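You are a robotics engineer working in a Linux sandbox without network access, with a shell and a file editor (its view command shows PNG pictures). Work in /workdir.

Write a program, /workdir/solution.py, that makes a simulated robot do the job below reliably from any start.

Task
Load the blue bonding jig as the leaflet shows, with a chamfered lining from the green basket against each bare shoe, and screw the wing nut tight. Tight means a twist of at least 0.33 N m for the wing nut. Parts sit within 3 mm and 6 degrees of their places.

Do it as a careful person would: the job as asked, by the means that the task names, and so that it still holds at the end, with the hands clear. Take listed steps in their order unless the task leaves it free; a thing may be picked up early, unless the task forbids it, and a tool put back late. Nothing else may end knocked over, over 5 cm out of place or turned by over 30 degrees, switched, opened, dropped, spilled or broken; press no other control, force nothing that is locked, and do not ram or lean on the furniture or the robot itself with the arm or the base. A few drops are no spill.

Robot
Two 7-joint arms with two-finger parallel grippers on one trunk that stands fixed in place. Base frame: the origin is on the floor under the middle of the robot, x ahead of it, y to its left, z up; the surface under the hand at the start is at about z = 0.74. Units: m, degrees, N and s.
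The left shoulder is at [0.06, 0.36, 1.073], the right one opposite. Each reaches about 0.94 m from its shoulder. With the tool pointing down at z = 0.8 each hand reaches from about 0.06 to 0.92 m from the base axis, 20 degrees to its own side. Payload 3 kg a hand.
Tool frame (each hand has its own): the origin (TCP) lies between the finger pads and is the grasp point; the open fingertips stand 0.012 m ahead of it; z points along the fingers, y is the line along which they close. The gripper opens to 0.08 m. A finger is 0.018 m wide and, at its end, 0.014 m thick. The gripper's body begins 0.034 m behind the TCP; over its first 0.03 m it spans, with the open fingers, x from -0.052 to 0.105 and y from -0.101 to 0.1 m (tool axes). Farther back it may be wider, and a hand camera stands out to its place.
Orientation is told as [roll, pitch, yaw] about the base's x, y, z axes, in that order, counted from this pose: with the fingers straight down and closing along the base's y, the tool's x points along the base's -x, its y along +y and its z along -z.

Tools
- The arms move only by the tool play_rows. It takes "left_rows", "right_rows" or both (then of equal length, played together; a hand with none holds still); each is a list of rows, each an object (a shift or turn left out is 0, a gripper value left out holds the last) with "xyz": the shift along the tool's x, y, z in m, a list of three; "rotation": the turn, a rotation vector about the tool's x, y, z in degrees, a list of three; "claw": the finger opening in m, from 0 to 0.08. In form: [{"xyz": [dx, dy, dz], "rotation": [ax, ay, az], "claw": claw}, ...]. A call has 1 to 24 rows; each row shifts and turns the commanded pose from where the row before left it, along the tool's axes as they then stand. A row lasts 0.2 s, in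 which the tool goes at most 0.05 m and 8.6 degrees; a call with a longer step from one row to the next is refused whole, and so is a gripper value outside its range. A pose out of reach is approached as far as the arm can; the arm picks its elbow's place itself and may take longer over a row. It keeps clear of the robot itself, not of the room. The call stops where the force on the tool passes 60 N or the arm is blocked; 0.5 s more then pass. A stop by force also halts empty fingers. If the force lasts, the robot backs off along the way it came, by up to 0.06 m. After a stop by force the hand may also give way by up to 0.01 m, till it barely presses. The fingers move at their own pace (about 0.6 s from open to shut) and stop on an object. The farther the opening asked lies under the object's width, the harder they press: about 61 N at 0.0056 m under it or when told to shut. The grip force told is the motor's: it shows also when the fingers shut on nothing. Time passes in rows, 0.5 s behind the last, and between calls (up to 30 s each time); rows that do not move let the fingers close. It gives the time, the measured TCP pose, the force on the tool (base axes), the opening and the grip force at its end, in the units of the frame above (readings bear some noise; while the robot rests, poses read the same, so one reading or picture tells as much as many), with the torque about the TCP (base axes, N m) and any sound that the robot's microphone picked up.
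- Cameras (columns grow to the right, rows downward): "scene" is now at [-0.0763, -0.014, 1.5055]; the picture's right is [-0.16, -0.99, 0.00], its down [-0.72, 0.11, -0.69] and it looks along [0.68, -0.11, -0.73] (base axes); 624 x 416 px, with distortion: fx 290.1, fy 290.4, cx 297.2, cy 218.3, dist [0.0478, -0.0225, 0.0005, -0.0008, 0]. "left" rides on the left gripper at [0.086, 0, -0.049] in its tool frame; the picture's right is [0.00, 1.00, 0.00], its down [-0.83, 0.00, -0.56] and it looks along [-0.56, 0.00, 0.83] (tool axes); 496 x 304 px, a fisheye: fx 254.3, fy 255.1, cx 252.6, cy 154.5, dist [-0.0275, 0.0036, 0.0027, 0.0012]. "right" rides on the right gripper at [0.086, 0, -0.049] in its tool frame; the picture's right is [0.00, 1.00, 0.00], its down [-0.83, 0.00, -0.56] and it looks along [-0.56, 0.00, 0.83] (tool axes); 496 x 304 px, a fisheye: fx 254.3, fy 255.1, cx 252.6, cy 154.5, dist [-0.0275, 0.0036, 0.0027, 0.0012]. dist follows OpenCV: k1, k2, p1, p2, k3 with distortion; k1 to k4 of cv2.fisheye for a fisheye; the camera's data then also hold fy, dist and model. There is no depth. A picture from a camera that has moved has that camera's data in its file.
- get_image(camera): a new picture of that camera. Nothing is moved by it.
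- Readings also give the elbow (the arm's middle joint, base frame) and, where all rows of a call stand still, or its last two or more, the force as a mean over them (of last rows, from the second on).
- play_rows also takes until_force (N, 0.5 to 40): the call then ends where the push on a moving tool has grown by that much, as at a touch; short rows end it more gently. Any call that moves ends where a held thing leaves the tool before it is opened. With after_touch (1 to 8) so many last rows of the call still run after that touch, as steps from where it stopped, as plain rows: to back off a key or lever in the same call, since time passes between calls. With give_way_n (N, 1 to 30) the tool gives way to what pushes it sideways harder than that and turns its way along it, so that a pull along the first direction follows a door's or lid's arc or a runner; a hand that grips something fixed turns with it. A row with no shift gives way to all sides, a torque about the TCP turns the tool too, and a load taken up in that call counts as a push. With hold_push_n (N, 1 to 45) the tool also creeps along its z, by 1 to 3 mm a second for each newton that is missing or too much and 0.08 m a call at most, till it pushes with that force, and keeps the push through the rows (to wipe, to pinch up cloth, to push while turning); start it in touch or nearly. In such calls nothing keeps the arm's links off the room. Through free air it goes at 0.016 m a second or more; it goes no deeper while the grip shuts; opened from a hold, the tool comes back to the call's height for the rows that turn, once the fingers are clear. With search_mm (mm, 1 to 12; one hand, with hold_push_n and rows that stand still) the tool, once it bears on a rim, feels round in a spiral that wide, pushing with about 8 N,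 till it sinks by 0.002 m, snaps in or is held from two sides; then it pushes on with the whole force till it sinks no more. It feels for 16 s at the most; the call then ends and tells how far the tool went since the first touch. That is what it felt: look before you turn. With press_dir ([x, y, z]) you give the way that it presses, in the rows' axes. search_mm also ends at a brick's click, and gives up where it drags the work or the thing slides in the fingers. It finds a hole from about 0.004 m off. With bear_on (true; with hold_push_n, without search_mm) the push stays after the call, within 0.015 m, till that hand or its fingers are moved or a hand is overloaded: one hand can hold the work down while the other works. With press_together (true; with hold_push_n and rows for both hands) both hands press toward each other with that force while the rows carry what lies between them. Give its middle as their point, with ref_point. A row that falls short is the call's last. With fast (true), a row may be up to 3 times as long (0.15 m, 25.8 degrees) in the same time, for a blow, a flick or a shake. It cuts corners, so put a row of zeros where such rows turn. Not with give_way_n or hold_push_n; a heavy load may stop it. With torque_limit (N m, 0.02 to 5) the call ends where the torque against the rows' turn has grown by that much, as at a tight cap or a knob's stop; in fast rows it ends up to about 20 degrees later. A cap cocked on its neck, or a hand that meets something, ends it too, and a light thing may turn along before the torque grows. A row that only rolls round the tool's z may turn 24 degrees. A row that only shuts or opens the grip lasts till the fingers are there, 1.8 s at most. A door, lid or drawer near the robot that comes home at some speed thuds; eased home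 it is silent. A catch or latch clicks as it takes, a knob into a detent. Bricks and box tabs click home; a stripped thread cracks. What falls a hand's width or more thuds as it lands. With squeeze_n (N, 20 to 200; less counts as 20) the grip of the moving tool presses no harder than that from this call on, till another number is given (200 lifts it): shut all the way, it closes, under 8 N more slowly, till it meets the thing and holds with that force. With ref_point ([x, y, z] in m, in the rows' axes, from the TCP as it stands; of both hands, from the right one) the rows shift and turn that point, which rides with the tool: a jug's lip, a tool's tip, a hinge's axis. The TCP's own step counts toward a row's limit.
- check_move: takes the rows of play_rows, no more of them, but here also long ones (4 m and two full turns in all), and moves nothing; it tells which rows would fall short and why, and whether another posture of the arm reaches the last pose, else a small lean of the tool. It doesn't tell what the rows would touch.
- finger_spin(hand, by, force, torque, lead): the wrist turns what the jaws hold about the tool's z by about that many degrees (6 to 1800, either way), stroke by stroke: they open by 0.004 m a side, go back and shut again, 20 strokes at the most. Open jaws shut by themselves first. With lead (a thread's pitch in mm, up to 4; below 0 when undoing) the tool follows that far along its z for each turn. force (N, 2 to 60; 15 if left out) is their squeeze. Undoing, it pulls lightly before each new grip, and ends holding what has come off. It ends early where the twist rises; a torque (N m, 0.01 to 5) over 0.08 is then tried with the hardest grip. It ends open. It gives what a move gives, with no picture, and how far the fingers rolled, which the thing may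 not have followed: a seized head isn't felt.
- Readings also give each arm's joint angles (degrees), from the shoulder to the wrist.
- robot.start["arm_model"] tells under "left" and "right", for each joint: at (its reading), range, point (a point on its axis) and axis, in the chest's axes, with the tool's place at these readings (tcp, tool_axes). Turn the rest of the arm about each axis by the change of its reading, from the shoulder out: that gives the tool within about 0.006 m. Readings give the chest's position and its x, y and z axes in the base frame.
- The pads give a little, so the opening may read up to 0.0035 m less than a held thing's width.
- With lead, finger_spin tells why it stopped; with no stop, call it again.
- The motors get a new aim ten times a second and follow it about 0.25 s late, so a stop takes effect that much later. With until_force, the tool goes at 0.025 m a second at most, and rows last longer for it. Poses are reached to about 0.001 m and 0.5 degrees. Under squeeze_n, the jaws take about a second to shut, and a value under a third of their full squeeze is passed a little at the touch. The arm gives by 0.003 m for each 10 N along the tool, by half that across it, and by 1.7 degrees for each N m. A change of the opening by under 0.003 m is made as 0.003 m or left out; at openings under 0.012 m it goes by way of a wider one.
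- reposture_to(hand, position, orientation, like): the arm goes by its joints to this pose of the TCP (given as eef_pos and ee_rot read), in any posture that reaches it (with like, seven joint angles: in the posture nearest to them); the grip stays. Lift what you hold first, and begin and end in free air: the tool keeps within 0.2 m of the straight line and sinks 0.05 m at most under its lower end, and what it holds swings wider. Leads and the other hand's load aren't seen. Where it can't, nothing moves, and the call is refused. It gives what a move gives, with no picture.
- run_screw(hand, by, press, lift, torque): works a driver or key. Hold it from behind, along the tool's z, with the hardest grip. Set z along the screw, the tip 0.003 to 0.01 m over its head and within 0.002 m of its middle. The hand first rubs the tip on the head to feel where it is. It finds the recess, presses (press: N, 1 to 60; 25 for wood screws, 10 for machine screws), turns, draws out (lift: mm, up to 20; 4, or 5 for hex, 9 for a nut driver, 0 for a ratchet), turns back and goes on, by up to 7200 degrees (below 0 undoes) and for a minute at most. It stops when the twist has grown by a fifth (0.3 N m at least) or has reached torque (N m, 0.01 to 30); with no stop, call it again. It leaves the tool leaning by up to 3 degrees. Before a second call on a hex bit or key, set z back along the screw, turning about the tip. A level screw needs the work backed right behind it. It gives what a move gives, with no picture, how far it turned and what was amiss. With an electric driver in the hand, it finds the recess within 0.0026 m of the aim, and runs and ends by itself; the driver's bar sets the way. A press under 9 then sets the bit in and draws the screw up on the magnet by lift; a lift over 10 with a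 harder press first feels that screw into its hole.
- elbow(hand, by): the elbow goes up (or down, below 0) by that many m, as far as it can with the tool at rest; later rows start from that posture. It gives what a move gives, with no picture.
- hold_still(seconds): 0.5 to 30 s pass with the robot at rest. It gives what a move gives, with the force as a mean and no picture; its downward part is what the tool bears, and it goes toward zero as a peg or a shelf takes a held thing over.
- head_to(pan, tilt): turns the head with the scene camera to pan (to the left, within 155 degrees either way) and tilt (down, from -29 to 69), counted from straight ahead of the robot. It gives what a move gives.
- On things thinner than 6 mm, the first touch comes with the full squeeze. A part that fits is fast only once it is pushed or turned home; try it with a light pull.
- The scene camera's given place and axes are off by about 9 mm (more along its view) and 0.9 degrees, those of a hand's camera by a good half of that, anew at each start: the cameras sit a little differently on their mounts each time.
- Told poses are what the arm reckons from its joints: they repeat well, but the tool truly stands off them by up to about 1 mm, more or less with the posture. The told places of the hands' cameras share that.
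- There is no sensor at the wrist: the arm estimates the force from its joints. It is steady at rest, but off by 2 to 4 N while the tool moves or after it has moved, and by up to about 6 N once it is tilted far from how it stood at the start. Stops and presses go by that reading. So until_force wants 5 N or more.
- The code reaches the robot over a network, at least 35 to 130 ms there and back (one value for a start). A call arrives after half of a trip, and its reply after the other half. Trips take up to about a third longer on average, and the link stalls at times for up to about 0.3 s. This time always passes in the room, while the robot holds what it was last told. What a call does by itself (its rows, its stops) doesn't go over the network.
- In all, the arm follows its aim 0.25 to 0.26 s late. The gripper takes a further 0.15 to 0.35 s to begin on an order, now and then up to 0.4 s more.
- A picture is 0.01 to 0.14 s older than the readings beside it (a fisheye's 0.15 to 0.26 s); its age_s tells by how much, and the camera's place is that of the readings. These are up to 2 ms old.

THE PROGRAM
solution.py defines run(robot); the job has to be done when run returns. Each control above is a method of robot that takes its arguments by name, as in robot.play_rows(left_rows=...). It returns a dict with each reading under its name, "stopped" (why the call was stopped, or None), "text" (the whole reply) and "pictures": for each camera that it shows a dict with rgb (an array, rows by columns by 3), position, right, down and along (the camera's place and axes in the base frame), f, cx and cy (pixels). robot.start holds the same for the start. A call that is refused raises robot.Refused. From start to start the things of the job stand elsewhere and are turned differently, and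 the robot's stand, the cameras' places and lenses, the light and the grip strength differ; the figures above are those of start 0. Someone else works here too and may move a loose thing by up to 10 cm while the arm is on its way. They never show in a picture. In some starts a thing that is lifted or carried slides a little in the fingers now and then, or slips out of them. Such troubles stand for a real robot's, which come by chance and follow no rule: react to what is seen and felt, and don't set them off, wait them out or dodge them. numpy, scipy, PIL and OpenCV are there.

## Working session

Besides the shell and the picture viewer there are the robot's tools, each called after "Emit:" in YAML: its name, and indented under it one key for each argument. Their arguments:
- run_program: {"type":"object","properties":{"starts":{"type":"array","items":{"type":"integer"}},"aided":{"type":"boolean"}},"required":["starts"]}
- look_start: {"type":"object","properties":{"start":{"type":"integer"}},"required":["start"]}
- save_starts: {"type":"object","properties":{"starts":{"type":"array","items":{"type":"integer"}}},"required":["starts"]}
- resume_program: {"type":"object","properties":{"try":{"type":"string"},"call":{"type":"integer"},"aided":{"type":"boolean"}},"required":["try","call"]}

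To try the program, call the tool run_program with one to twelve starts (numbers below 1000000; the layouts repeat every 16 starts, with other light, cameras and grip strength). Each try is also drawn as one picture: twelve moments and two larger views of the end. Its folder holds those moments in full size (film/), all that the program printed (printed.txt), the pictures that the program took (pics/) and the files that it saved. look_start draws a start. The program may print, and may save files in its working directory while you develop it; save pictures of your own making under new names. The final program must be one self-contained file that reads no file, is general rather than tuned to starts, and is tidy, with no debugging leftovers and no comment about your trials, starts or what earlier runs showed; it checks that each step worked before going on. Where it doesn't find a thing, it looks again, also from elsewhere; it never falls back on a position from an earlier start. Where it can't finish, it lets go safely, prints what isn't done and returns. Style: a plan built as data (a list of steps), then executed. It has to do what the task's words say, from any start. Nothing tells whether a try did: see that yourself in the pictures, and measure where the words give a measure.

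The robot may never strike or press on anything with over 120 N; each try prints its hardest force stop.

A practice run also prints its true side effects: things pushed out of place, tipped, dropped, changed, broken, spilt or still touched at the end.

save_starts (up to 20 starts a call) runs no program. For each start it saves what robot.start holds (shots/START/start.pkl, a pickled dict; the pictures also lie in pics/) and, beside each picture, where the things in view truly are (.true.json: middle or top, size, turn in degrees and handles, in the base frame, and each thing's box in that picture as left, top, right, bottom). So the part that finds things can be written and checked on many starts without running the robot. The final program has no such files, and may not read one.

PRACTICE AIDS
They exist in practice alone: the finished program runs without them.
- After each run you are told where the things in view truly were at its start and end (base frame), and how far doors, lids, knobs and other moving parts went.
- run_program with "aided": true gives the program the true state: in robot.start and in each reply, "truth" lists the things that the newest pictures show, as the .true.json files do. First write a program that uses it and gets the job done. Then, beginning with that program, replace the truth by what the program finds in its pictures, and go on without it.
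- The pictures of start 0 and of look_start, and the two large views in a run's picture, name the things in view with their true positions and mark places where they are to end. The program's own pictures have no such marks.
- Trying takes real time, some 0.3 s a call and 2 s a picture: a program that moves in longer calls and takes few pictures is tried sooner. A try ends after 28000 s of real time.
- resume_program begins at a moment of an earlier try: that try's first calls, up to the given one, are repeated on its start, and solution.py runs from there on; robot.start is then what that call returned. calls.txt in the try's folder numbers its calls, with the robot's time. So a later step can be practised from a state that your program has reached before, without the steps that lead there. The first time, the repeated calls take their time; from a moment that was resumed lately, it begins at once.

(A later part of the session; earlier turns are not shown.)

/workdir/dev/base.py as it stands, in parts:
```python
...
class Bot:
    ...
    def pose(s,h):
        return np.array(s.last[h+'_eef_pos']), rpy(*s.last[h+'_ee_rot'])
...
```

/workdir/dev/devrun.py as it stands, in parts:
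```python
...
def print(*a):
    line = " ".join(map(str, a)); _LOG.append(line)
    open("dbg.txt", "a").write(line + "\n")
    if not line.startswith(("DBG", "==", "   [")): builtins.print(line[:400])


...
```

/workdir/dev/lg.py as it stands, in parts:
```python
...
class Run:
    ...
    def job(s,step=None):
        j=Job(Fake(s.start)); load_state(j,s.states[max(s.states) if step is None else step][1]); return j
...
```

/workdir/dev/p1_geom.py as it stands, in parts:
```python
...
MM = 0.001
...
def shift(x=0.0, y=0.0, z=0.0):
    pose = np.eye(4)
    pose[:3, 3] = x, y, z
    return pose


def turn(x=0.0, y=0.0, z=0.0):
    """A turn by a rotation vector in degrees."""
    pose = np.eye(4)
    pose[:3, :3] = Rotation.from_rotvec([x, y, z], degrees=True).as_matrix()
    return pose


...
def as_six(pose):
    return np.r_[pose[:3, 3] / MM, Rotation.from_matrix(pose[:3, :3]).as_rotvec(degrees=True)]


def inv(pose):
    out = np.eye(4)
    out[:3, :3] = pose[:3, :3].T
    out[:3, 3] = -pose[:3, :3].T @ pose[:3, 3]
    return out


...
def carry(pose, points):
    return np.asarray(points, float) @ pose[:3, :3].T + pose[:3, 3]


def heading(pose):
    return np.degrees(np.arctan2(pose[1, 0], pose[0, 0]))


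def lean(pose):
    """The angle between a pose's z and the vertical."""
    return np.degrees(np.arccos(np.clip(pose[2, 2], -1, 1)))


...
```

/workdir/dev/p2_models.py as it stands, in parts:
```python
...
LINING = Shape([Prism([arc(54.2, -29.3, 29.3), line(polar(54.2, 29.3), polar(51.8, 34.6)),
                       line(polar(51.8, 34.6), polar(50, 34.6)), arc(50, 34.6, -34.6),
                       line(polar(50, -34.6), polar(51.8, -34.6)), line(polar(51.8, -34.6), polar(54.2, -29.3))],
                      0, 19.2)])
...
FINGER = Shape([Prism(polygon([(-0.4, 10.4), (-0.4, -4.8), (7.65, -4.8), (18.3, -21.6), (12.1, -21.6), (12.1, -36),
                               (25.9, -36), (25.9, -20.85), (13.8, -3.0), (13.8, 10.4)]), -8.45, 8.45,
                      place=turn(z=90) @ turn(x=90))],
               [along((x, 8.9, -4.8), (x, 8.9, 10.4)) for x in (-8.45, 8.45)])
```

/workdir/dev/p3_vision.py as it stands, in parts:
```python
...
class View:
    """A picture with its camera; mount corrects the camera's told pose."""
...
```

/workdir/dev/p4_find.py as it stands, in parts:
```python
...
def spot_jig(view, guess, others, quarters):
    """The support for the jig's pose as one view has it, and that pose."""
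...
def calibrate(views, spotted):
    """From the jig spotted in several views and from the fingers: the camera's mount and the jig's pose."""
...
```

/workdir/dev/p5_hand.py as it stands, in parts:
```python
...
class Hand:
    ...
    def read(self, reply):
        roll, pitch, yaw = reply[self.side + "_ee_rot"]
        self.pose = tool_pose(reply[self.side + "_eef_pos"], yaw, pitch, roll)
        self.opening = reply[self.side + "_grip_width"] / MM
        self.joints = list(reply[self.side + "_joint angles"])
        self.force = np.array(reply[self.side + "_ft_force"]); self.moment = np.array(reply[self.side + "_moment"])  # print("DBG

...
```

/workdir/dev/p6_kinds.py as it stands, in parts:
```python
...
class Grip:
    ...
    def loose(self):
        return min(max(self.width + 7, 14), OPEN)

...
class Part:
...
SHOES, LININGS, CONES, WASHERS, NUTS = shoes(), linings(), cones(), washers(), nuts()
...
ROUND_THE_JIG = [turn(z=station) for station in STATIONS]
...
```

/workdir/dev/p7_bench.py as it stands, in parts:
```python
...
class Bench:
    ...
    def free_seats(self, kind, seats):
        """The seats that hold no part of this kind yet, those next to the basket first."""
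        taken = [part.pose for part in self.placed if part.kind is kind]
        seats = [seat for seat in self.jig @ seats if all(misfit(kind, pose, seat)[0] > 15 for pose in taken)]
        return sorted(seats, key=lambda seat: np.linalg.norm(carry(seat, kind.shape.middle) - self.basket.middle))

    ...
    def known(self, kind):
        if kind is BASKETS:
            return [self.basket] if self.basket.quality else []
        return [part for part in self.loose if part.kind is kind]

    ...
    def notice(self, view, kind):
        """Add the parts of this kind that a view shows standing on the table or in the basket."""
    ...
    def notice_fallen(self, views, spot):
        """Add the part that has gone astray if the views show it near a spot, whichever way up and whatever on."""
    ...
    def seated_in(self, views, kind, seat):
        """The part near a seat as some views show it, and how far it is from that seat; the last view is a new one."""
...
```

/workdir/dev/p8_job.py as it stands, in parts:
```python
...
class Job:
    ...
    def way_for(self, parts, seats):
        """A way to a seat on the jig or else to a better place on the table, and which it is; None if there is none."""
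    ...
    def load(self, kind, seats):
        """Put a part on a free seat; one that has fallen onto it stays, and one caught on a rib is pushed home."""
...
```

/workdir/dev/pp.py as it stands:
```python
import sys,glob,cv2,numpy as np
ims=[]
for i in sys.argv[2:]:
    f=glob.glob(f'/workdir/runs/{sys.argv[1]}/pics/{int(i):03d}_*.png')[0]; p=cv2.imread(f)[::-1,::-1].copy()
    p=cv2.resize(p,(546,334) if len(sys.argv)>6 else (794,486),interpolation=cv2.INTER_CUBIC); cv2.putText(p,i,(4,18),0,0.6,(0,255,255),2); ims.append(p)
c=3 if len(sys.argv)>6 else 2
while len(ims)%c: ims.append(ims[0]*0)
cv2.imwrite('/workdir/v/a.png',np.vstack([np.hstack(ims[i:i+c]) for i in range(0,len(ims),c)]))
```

View /workdir/v/a.png

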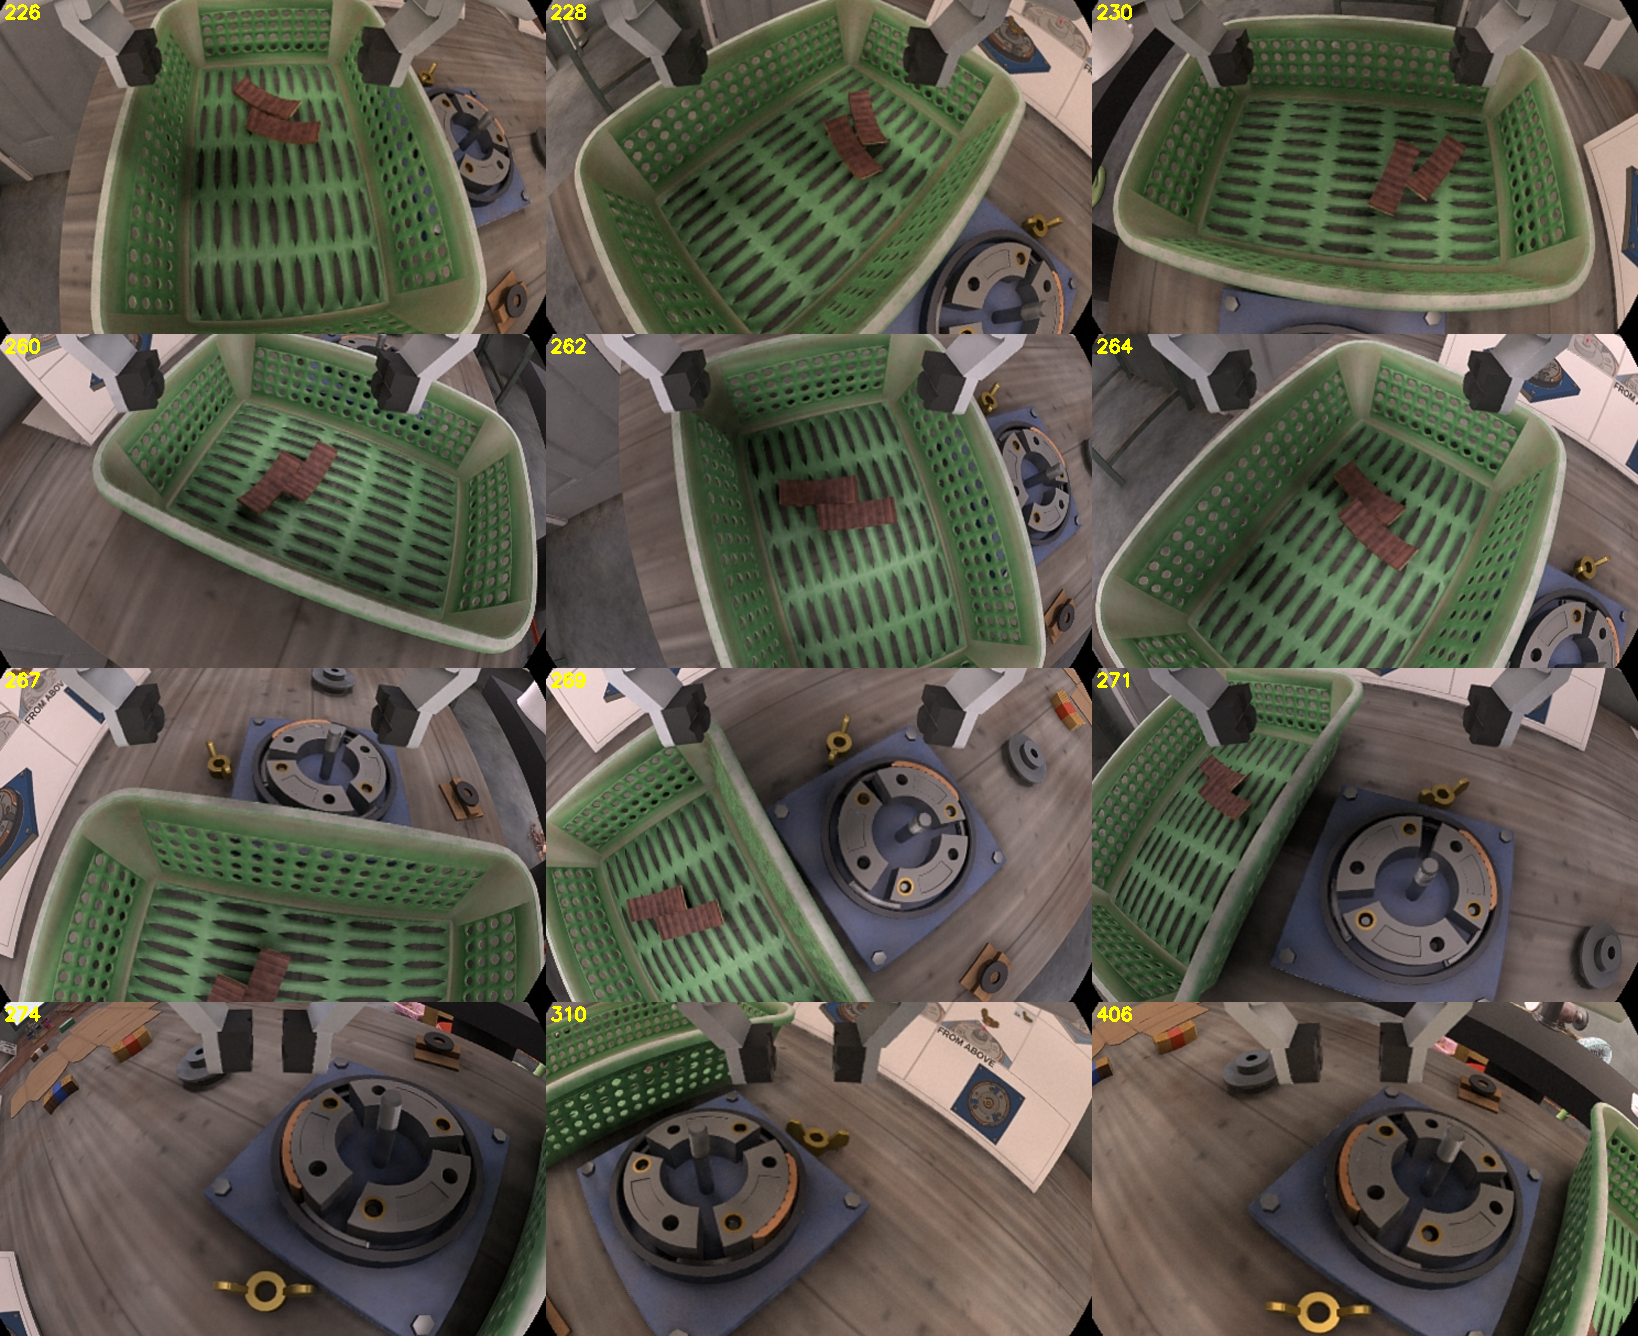

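```bash
cd /workdir/dev && cat c9.py | head -30; cat dv.py | head -40; cat devrun.py; cat p6_kinds.py
```

```text
from lg import *
import builtins
_p=builtins.print
def print(*a,**k):
    if not (a and str(a[0]).startswith('DBG')): _p(*a,**k)
import dv; dv.print=print
r=Run('020_start21'); j=r.job(8); b=j.bench
part=b.known(LININGS)[0]; seats=b.free_seats(LININGS,ROUND_THE_JIG)
t=time.time(); w=j.choose(LININGS,[part],seats,LININGS.pitches); print(time.time()-t,w.grip, w.hand.side, j.release(w.grip,part,w.seat@inv(w.held)))
for y in (-36,-24,-12,0,12,24,36):
    row=[]
    for x in (0,40,60,70,80,90,100):
        part.pose=b.basket.pose@shift(x=x*MM,y=y*MM,z=3.6*MM)@turn(z=5)@shift(x=-.052)
        t=time.time(); w=j.choose(LININGS,[part],seats,LININGS.pitches)
        row.append('   --    ' if w is None else '%3d/%2d/%2d'%(np.degrees(np.arctan2(w.grip.place[1],w.grip.place[0])),w.grip.place[2],w.grip.opening))
    print(y,row,round(time.time()-t,1))
import sys,json,glob,time,pickle,os
for f in sorted(glob.glob('/workdir/dev/p[0-9]*_*.py')): exec(compile(open(f).read(),f,'exec'))
from io_ import load,gain
from mont import mont
def draw(view,matches,scale=4,pad=12,g=1.4,dots=True):
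    px=np.vstack([m.targets for m in matches if m.count]) 
    lo=np.maximum(px.min(0)-pad,0).astype(int); hi=np.minimum(px.max(0)+pad,view.rgb.shape[1::-1]).astype(int)
    im=gain(view.rgb[lo[1]:hi[1],lo[0]:hi[0],::-1],g); im=cv2.resize(im,None,fx=scale,fy=scale,interpolation=cv2.INTER_CUBIC)
    for m in matches:
        for t,n,o,w in zip(m.targets,m.normals,m.offsets,m.weights):
            p=(t-n*o-lo+0.5)*scale-0.5
            cv2.circle(im,tuple(np.round(p*8).astype(int)),5,(0,255,0) if abs(o)<0.6 and w>0.05 else (0,0,255),-1,cv2.LINE_AA,3)
    return im[::-1,::-1].copy()
def sheet(ims,out,width=1900):
    rows=[[]];w=0
    for im in ims:
        if w+im.shape[1]>width and rows[-1]: rows.append([]); w=0
        rows[-1].append(im); w+=im.shape[1]
    W=max(sum(i.shape[1] for i in r) for r in rows); H=sum(max(i.shape[0] for i in r) for r in rows)
    c=np.zeros((H,W,3),np.uint8); y=0
    for r in rows:
        x=0
        for i in r: c[y:y+i.shape[0],x:x+i.shape[1]]=i; x+=i.shape[1]
        y+=max(i.shape[0] for i in r)
    cv2.imwrite(out,c)
np.set_printoptions(precision=2,suppress=True,linewidth=170)


import builtins
_LOG = []
def print(*a):
    line = " ".join(map(str, a)); _LOG.append(line)
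    open("dbg.txt", "a").write(line + "\n")
    if not line.startswith(("DBG", "==", "   [")): builtins.print(line[:400])


class Recorder:
    def __init__(self, robot):
        self.robot, self.start, self.Refused, self.log, self.n = robot, robot.start, robot.Refused, [], 0
        self.log.append(("start", {}, self.strip(robot.start)))

    @staticmethod
    def strip(r):
        r = dict(r)
        r["pictures"] = {k: {a: (cv2.imencode(".png", b)[1] if a == "rgb" else b) for a, b in p.items()} for k, p in r.get("pictures", {}).items()}
        return r

    def __getattr__(self, name):
        def call(**kw):
            r = getattr(self.robot, name)(**kw)
            self.n += 1
            self.log.append((name, kw, self.strip(r)))
            if r.get("stopped"): print("   [%d] stopped:" % self.n, r["stopped"])
            if name == "get_image": print("   [%d] picture" % self.n)
            odd = [l for l in r.get("text", "").splitlines() if not l.startswith(("left_", "right_", "chest", "head", "time", "taken", "left joints", "right joints", "stopped"))]
            if odd: print("   [%d]" % self.n, odd)
            return r
        return call


def dump_state(job):
    b = job.bench
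    P = lambda p: p and (p.kind.name, p.pose, p.quality, p.tumbled)
    return dict(jig=b.jig, table=b.table, basket=P(b.basket), rest=b.rest, boards=b.boards, loose=[P(p) for p in b.loose], placed=[P(p) for p in b.placed],
                ground=list(b.ground), astray=P(b.astray), active=job.active and job.active.side, hands=[(h.mount, h.calibrated, h.aim, h.pose, h.opening) for h in job.hands])


def load_state(job, s):
    b = job.bench
    K = {k.name: k for k in (SHOES, RINGS, LININGS, CONES, WASHERS, NUTS, BASKETS)}
    P = lambda p: p and Part(K[p[0]], *p[1:])
    b.jig, b.table, b.basket, b.rest, b.boards, b.ground = s["jig"], s["table"], P(s["basket"]), s["rest"], s["boards"], list(s.get("ground", s.get("vacated")))
    b.astray = P(s.get("astray"))
    b.loose, b.placed = [P(p) for p in s["loose"]], [P(p) for p in s["placed"]]
    for h, x in zip(job.hands, s["hands"]):
        h.mount, h.calibrated, h.aim, h.pose, h.opening = x
        if h.side == s["active"]: job.active = h


def unstrip(r):
    r = dict(r)
    r["pictures"] = {k: {a: (cv2.imdecode(b, -1) if a == "rgb" else b) for a, b in p.items()} for k, p in r.get("pictures", {}).items()}
    return r


# ---------------------------------------------------------------- the parts and the plan

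def slacks(leans=(0,), twists=(0,), offsets=(0,)):
    """Ways for a hand to stand off its grip, which the part takes up as the fingers shut: their costs and motions."""
    both_ways = lambda values: sorted({sign * value for value in values for sign in (1, -1)})
    errors = np.array([(0, y, 0, a, 0, c) for a, c, y in itertools.product(*map(both_ways, (leans, twists, offsets)))])
    return 0.12 * np.abs(errors).sum(1), np.array([about(FINGERTIP * MM * UP, nudge(error)) for error in errors])


EXACT = slacks()


@dataclass(eq=False)
class Grip:
    """A hold on a part (mm)."""
    pose: np.ndarray                # the tool's pose in the part's frame
    width: float                    # the opening with the part between the pads
    opening: float                  # the opening before the grip
    cost: float
    slack: tuple

    @property
    def loose(self):
        return min(max(self.width + 7, 14), OPEN)

    def holds(self, opening):
        return max(self.width - 4, 0.8) < opening < self.width + 3


def from_above(place, yaws, width, opening, cost=0.0, pitches=(0, 8, -8, 16, -16, 24, 32), slack=EXACT):
    """Grips on an upright part, with the fingertips' lowest corner near a place."""
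    tips = lambda pitch: (place + 6 * abs(np.sin(np.radians(pitch))) * UP) * MM
    return [Grip(tool_pose(tips(pitch), yaw, pitch) @ shift(z=-FINGERTIP * MM), width, opening,
                 cost + 0.1 * abs(pitch), slack) for yaw in yaws for pitch in pitches]


def all_round(place, rotation, depth, width, opening, cost, slack=EXACT, asides=(0,)):
    """Grips from all sides of a line (the y axis after a rotation), with the fingertips reaching past it by depth."""
    frame = nudge([*place, *rotation])
    return [Grip(frame @ turn(z=yaw) @ turn(y=pitch) @ shift(aside * MM, 0, (depth - FINGERTIP) * MM),
                 width, opening, cost + abs(aside) / 4, slack)
            for yaw in (0, 180) for aside in asides for pitch in np.arange(0, 360, 7.5)]


@dataclass(eq=False)
class Kind:
    """A sort of part: how it looks, how it is gripped and how it is let go (mm, degrees)."""
    name: str
    shape: Shape
    period: int                     # it looks the same after this turn; 0 if it is round
    hues: list                      # the ranges of yellowness and redness of each of its colours
    tint: tuple                     # weights of the tints in which it stands out from the ground
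    grips: tuple = ()               # holds with which it can be put on the jig
    other_grips: tuple = ()         # holds with which it can only be moved to a better place
    entry: float = 0.0              # the height over its seat at which it can first touch the jig
    fall: float = 0.0               # the greatest height over its seat at which it may be let go
    floors: tuple = (0,)            # the heights over the table at which it is looked for
    lookalikes: tuple = ()          # changes of its pose after which it looks nearly the same
    perches: tuple = ()             # the turns with which it can be caught over its seat
    rests: tuple = ()               # the tilts at which it can lie after a fall, other than upright
    tilts: tuple = ()               # the tilts at which it is set down to right it, the better ones first

    def __post_init__(self):
        self.spins = np.array([turn(z=angle) for angle in range(0, 360, self.period or 15)])

    def spun(self, pose):
        """The poses at which it looks just as at this one."""
        return pose @ self.spins

    def headings(self, tilt, step):
        """A tilt, turned in steps about the vertical as far as that makes it look different."""
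        return [turn(z=yaw) @ tilt for yaw in range(0, (self.period or 1) if abs(tilt[2, 2]) > 0.99 else 360, step)]

    def lying(self, turned):
        """Its pose after a turn, with its middle over the origin and its lowest point on the ground."""
        return shift(*-carry(turned, self.shape.middle)[:2], -carry(turned, self.shape.points)[:, 2].min()) @ turned


@dataclass(eq=False)
class Part:
    kind: Kind
    pose: np.ndarray
    quality: float = 0.0
    tumbled: bool = False           # its height and tilt are not known from the floor that it stands on

    @property
    def middle(self):
        return carry(self.pose, self.kind.shape.middle)

    @property
    def body(self):
        return self.kind.shape, self.pose

    @property
    def cloud(self):
        return carry(self.pose, self.kind.shape.cloud)

    @property
    def freedom(self):
        """How far a fit may be expected to shift and turn it (base axes)."""
        spin = 4 if self.kind.period else 0.01
        return np.array([3, 3, 3, 4, 4, 4] if self.tumbled else [3, 3, 0.4, 0.01, 0.01, spin])

    def overlap(self, other):
        """The share of this part that, seen from above, lies on the other."""
        return np.mean(cKDTree(other.cloud[:, :2]).query(self.cloud[:, :2])[0] < 2 * MM)


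GREY, BRASS = [((-0.2, 0.25), (-0.14, 0.17))], [((0.33, 1.9), (-0.03, 0.42))]
ORANGE, DARK_RED = [((0.18, 1.05), (0.04, 0.46))], [((0.04, 0.3), (0.14, 0.5))]
LEANS, BASKET_FLOOR = (0, 5, 10, 14, 18, 23), 3.0
BY_THE_HUB, = from_above((0, 0, 3), [0], 20.3, 36, pitches=[0])
BY_THE_WINGS, = from_above((0, 0, 8), [90], 48.6, 62, 1, pitches=[0])


def shoes():
    low, high = (from_above((30.3, 0, z), (0, 180), 76, OPEN, cost) for z, cost in ((10.5, 0), (14.5, 1.5)))
    by_the_ends = [grip for depth in (6, 3, 0)
                   for grip in all_round((30.3, 0, 9.75), (0, 0, 0), depth, 76, OPEN, 4 - depth / 3)]
    by_the_faces = all_round((37.3, 0, 9.75), (90, 0, 0), 3, 19.5, 36, 2, slacks((0, 12)))
    across = [grip for angle in (0, 25, -25) for depth in (1, -4)
              for grip in all_round((*polar(37, angle), 9.75), (0, 0, angle + 90), depth, 23.4, 38, 3 - depth / 2,
                                    slacks((0, 12)))[::2]]
    return Kind("shoe", SHOE, 360, GREY, (0.2, 0, 0), low + high, by_the_ends + by_the_faces + across,
                entry=16.1, fall=9.5, lookalikes=[shift(z=SHOE_HEIGHT * MM) @ turn(x=180)],
                rests=[turn(y=90), turn(y=-90)],
                tilts=[turn(y=a) for a in (30, -30, 37.5, -37.5, 90, -90, 105, -105, 180)])


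def by_the_wall(places, leans):
    """Grips on a lining's wall at these angles along it; those with its longer end before the camera cost less."""
    return [grip for angle in places for yaw in (90, -90)
            for z, opening, cost in ((11, 22, 0), (11.5, 12.5, 1.5), (14.5, 10, 4))
            for grip in from_above((*polar(51.7, angle), z), [angle + yaw], 4.5, opening,
                                   cost + abs(angle) * (0.06 if angle * yaw > 0 else 0.14),
                                   (0, 6, 12, 18, -6, -12, 24), slacks(leans))]


def linings():
    ends, edgewise = (12, -12, 22, -22), (90, 0, 0)
    loosely_by_the_wall = from_above((51.7, 0, 11), (90, -90), 4.5, 70, 8, (6, 15, 24),
                                     slacks((0, 10, 18), (0, 20, 35), (0, 12, 22)))
    by_the_edges = all_round((51, 0, 9.6), edgewise, 4, 19.2, 32, 3, slacks(LEANS[:3]))
    loosely_by_the_edges = all_round((51, 0, 9.6), edgewise, 4, 19.2, OPEN, 8,
                                     slacks((0, 10, 16, 22), (0, 20, 35, 48), (0, 10, 18, 26)))
    squarely, askew = (32, 4, slacks(LEANS[:4])), (50, 8, slacks((0, 10, 16), (20, 35)))
    near_an_end = [grip for angle in (20, -20) for manner in (squarely, askew)
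                   for grip in all_round((*polar(51, angle), 9.6), edgewise, 2, 19.2, *manner)]
    by_the_ends = [grip for depth in (6, 3)
                   for grip in all_round((43, 0, 9.6), (0, 0, 0), depth, 58.8, 68, 5 - depth / 3, slacks(LEANS[:3]))]
    return Kind("lining", LINING, 360, ORANGE + DARK_RED, (0, 0.6, 1.4),
                by_the_wall([0], LEANS) + by_the_wall(ends, LEANS[:2]),
                by_the_wall(ends, LEANS[2:]) + loosely_by_the_wall + by_the_edges + loosely_by_the_edges + near_an_end
                + by_the_ends, entry=19.5, fall=11.5, floors=(BASKET_FLOOR,),
                lookalikes=[turn(z=along_arc) for along_arc in range(-18, 19) if abs(along_arc) > 1],
                perches=[turn(z=side * along_arc) @ turn(x=side * slope) for side in (1, -1)
                         for along_arc, slope in ((3, 4.5), (5, 7.5), (9, 7.5))],
                rests=[turn(y=90), turn(y=-90)],
                tilts=[turn(y=a) for a in (-15, 15, -22.5, 90)]
                + [turn(y=90) @ turn(z=a) for a in (75, -75, 90, -90, 97.5, -97.5, 180)])


def cones():
    leaning = from_above((0, 0, 18.5), [0], 29.5, 44, 1, slack=slacks([10]))
    by_the_flange = all_round((0, 0, 14.5), (0, 0, 0), 4, 57.4, 70, 2)
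    return Kind("spreader cone", CONE, 0, GREY, (0, 0, 0), from_above((0, 0, 18.5), [0], 29.5, 44),
                leaning + by_the_flange, entry=44.2, fall=20, rests=[turn(y=180)],
                tilts=[turn(y=a) for a in (30, 60, 82.5, 90, 95, 180)])


def washers():
    on_its_rest, on_the_table = from_above((0, 0, -4), [0], 29, 44), from_above((0, 0, 2.1), [0], 29, 44, 4)
    by_the_tips = [grip for z in (2.1, 2.8, 3.5, 4.2)
                   for grip in from_above((0, 0, z), [0], 29, 36, 3 * z, slack=slacks(LEANS[:3]))]
    return Kind("washer", WASHER, 0, GREY, (-0.2, -0.3, 0), on_its_rest + on_the_table, by_the_tips,
                entry=18.2, fall=9, floors=(12, 0))


def nuts():
    by_the_hub, by_a_wing = from_above((0, 0, 3), [0], 20.3, 36), from_above((19, 0, 15), (0, 180), 3.8, 18, 4)
    by_the_wings = [grip for y in (0, 4, -4) for grip in from_above((0, y, 8), [90], 48.6, 58, 1 + abs(y) / 2)]
    by_the_wing_tips = all_round((0, 0, 14), (0, 0, 90), 3.5, 48.6, 60, 4, slacks(LEANS[:2]), (0, 5, -5))
    by_the_faces = all_round((0, 0, 5.15), (90, 0, 0), -2, 10.3, 20, 6)
    return Kind("wing nut", NUT, 180, BRASS, (0, 1.2, 0), [BY_THE_HUB, BY_THE_WINGS],
                by_the_hub + by_a_wing + by_the_wings + by_the_wing_tips + by_the_faces, entry=14.2, fall=8,
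                rests=[turn(y=a) @ turn(z=b) for a, b in ((125, 90), (90, 70), (90, 110))],
                tilts=[turn(y=a) @ turn(z=90) for a in (15, 30, 38, 42, 46, 125, 110)])


SHOES, LININGS, CONES, WASHERS, NUTS = shoes(), linings(), cones(), washers(), nuts()
RINGS = Kind("clamp ring", RING, 0, GREY, (-0.4, 0, 0), from_above((0, 57.6, 4.5), (0, 180), 6.3, 24),
             entry=19.5, fall=18.5)
BASKETS = Kind("basket", BASKET, 180, [((-9, 9), (-9, 9))], (0, 0, 0))

CONE_SEAT, WASHER_SEAT, NUT_SEAT, THREAD_LENGTH, PITCH = 7.0, 33.3, 37.0, 10.0, 1.5
JAMMED, TIGHT = 0.5, 1.25           # N m as the arm reads it, which may be some 0.5 N m off
ROUND_THE_JIG = [turn(z=station) for station in STATIONS]
ON_THE_WASHER = [shift(z=NUT_SEAT * MM) @ turn(z=angle) for angle in range(0, 180, 15)]

PLAN = [
    ("find the jig", "get_bearings"),
    ("find the parts", "take_stock"),
    ("put the first shoe on its pins", "load", SHOES, ROUND_THE_JIG),
    ("put the second shoe on its pins", "load", SHOES, ROUND_THE_JIG),
    ("put the third shoe on its pins", "load", SHOES, ROUND_THE_JIG),
    ("lay the clamp ring round the shoes", "load", RINGS, [shift()]),
    ("stand the first lining between a shoe and the ring", "load", LININGS, ROUND_THE_JIG),
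    ("stand the second lining between a shoe and the ring", "load", LININGS, ROUND_THE_JIG),
    ("stand the third lining between a shoe and the ring", "load", LININGS, ROUND_THE_JIG),
    ("put the spreader cone on the stud", "load", CONES, [shift(z=CONE_SEAT * MM)]),
    ("put the washer on the cone", "load", WASHERS, [shift(z=WASHER_SEAT * MM)]),
    ("start the wing nut on its thread", "start_thread", NUTS, ON_THE_WASHER),
    ("screw the wing nut tight", "tighten"),
]
```

```bash
cd /workdir/dev && cat > c71.py <<'E'
from lg import *
r=Run('055_start101'); j=r.job(7); b=j.bench
def fview(i,mount,opening=80):
    f=glob.glob(f'/workdir/runs/054_start101/pics/{i:03d}_*.png')[0]; p=json.load(open(f[:-3]+'json')); p['rgb']=cv2.imread(f)[:,:,::-1]
    v=View(p,mount); h=j.hands['left' in f]; v.tool=v.told@inv(h.camera)
    v.fingers=[(FINGER,v.tool@turn(z=s)@shift(y=opening*MM/2)) for s in (0,180)]; return v
mr=j.hands[0].mount
print([(p.kind.name,(p.middle/MM).round(),round(heading(p.pose))) for p in b.placed]); print([(p.kind.name,(p.middle/MM).round()) for p in b.loose])
vs=[fview(i,np.eye(4)) for i in (234,236,238,240,242)]
sp=[spot_jig(v,b.jig,[p.body for p in b.placed],(0,)) for v in vs]; print([round(s[0],2) for s in sp])
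ml,jig=calibrate(vs,[s[1] for s in sp]); print(as_six(ml),as_six(inv(b.jig)@jig))
pickle.dump(ml,open('/tmp/ml.pkl','wb'))
for s in b.jig@ROUND_THE_JIG:
    p,m=b.seated_in([fview(269,ml)],LININGS,s); print((carry(s,LINING.middle)/MM).round(),p.quality,m)
E
export OMP_NUM_THREADS=1 OPENBLAS_NUM_THREADS=1; python c71.py; cd ..; python dev/pp.py 054_start101 125 127 139 141 143 145 148 150 152 154 156 159 161 170 176 178 194 196 198 206 208 210
```

```text
[('shoe', array([592.,  -7., 768.]), -54), ('shoe', array([586.,  49., 768.]), 66), ('shoe', array([541.,  16., 768.]), -174), ('clamp ring', array([573.,  19., 765.]), 96), ('lining', array([592.,  63., 768.]), 66)]
[('spreader cone', array([ 574., -162.,  758.])), ('washer', array([422.,  -5., 759.])), ('wing nut', array([666.,  20., 756.])), ('lining', array([506., 184., 757.])), ('lining', array([616., 187., 757.]))]
[0.83, 0.79, 0.46, 0.77, 0.84]
[-1.24  1.29  5.58 -0.32  0.24 -0.82] [ 0.65 -0.93  2.22  0.18 -0.19  0.22]
[592.  63. 768.] 0.8681318681318682 (np.float64(3.828464672159464), np.float64(4.836046009019611))
[526.  14. 768.] 0.7509433962264151 (np.float64(1.803185229274399), np.float64(5.046350434890529))
[601. -19. 768.] 0.9329896907216495 (np.float64(0.1934527756635504), np.float64(0.7815934531038713))
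```

View /workdir/v/a.png

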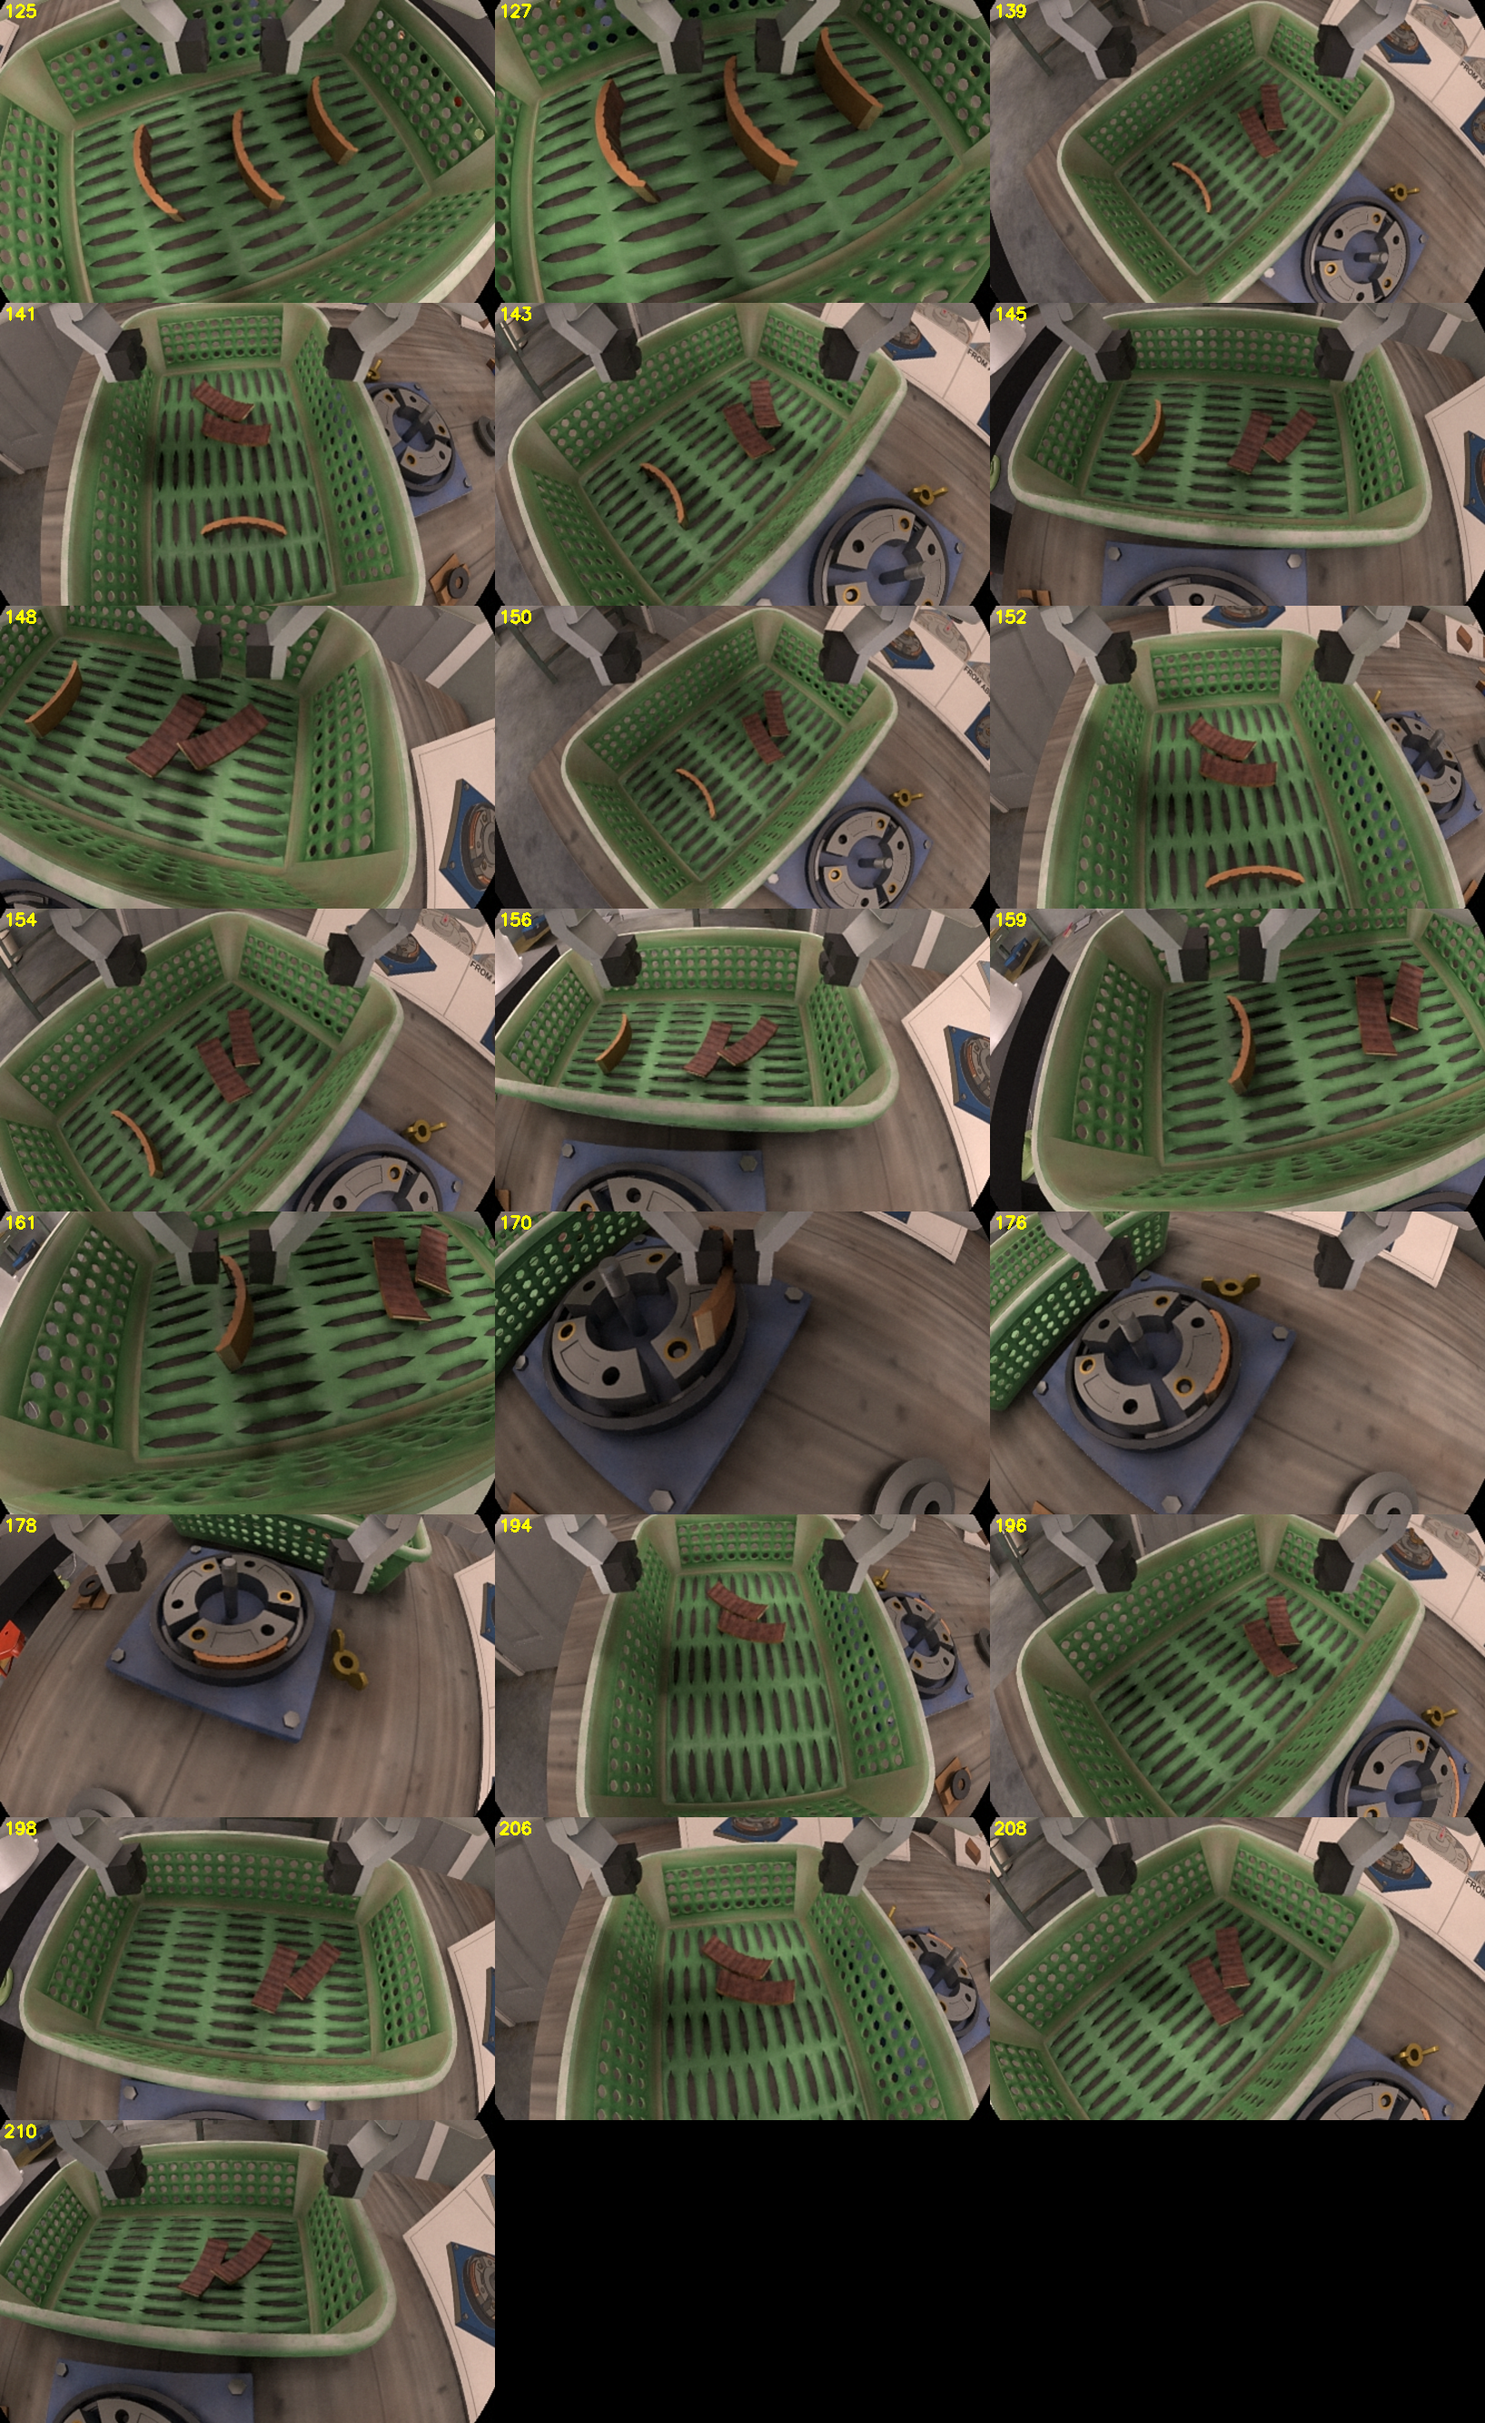

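```bash
cd /workdir/dev && cat > c71.py <<'E'
from lg import *
r=Run('055_start101'); j=r.job(7); b=j.bench
ml=pickle.load(open('/tmp/ml.pkl','rb')); mr=j.hands[0].mount
def fview(i,opening=80):
    f=glob.glob(f'/workdir/runs/054_start101/pics/{i:03d}_*.png')[0]; p=json.load(open(f[:-3]+'json')); p['rgb']=cv2.imread(f)[:,:,::-1]
    v=View(p,ml if 'left' in f else mr); h=j.hands['left' in f]; v.tool=v.told@inv(h.camera)
    v.fingers=[(FINGER,v.tool@turn(z=s)@shift(y=opening*MM/2)) for s in (0,180)]; return v
b.placed[-1]=Part(LININGS,(b.jig@ROUND_THE_JIG)[2],0.9)
b.loose=[p for p in b.loose if p.kind is not LININGS]
def show(): print('  loose',[(carry(inv(b.basket.pose),p.middle).__truediv__(MM).round(),round(lean(p.pose)),round(p.quality,2),p.tumbled) for p in b.known(LININGS)],'astray',b.astray is not None)
def srch(ids,spot=None):
    vs=[fview(i) for i in ids]; v=vs[1]
    c=v.pose[:3,3]+v.pose[:3,2]*(b.table-v.pose[2,3])/v.pose[2,2]
    b.astray=Part(LININGS,shift(*c)); t=time.time(); b.notice_fallen(vs,c); show()
    for v in vs:
        if b.astray: b.notice(v,LININGS); show()
E
cat > c72.py <<'E'
exec(open('c71.py').read())
srch((141,143,145)); srch((152,154,156))
seats=b.free_seats(LININGS,ROUND_THE_JIG)
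t=time.time(); print(j.way_for(b.known(LININGS),seats) is not None,time.time()-t)
L=b.known(LININGS)
pickle.dump([(p.pose,p.quality,p.tumbled) for p in L],open('/tmp/L.pkl','wb'))
for p in L:
    keep=b.loose; b.loose=[q for q in keep if q.kind is not LININGS or q is p]
    print('alone',j.way_for([p],seats) is not None); b.loose=keep
print('--- later')
b.loose.remove(L[0]); srch((260,262,264)); 
b.loose=[p for p in b.loose if p.kind is not LININGS]+[L[0]]; srch((260,262,264))
b.loose=[p for p in b.loose if p.kind is not LININGS]; srch((260,262,264)); srch((260,262,264)); srch((267,269,271))
E
export OMP_NUM_THREADS=1 OPENBLAS_NUM_THREADS=1; time python c72.py
```

```text
DBG fallen 2.05 [506. 185. 757.] 1; 2.05 [506. 185. 757.] 1; 2.04 [506. 185. 757.] 1;
  loose [(array([-57.,  -8.,  13.]), 0, np.float64(2.05), False)] astray False
DBG fallen 1.95 [625. 197. 753.] 90; 1.93 [626. 197. 753.] 90; 1.89 [592. 186. 754.] 91;
  loose [(array([-57.,  -8.,  13.]), 0, np.float64(2.05), False), (array([62.,  4., 10.]), 90, np.float64(1.95), False)] astray False
DBG choose right [51.7   0.   11.63] 22 lean 0 0 15 6
True 2.647512912750244
DBG choose right [51.7   0.   11.63] 22 lean 0 0 15 6
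alone True
alone False
--- later
DBG fallen 1.61 [612. 217. 756.] 91; 1.61 [612. 217. 756.] 89; 1.10 [598. 188. 756.] 4;
  loose [(array([62.,  4., 10.]), 90, np.float64(1.95), False), (array([49., 24., 11.]), 91, np.float64(1.61), True)] astray False
DBG fallen 1.61 [612. 217. 756.] 91; 1.61 [612. 217. 756.] 89; 1.13 [604. 184. 754.] 0;
  loose [(array([-57.,  -8.,  13.]), 0, np.float64(2.05), False), (array([49., 24., 11.]), 91, np.float64(1.61), True)] astray False
DBG fallen 1.61 [612. 217. 756.] 91; 1.61 [612. 217. 756.] 89; 1.13 [604. 184. 754.] 0;
  loose [(array([49., 24., 11.]), 91, np.float64(1.61), True)] astray False
DBG fallen 1.12 [606. 196. 768.] 19; 1.08 [593. 188. 758.] 2; 1.08 [604. 195. 757.] 3;
DBG fallen 1.14 [599. 187. 760.] 19; 1.12 [606. 196. 768.] 19; 1.08 [593. 188. 758.] 2;
DBG fallen 1.22 [586. 212. 777.] 59!; 1.21 [586. 212. 777.] 121!; 1.18 [591. 210. 776.] 122;
  loose [(array([49., 24., 11.]), 91, np.float64(1.61), True), (array([28., 18., 32.]), 122, np.float64(1.18), True)] astray False
DBG fallen 0.00 [598. -36. 757.] 2!; 0.00 [618. -23. 755.] 1!; 0.00 [622. -16. 754.] 2!;
DBG fallen 1.47 [613. -18. 772.] 32; 0.66 [602.  -5. 796.] 19; 0.65 [599. -11. 793.] 19;
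  loose [(array([49., 24., 11.]), 91, np.float64(1.61), True), (array([28., 18., 32.]), 122, np.float64(1.18), True), (array([  49., -211.,   28.]), 32, np.float64(1.47), True)] astray False
real	2m59.781s
user	2m58.864s
sys	0m0.876s
```

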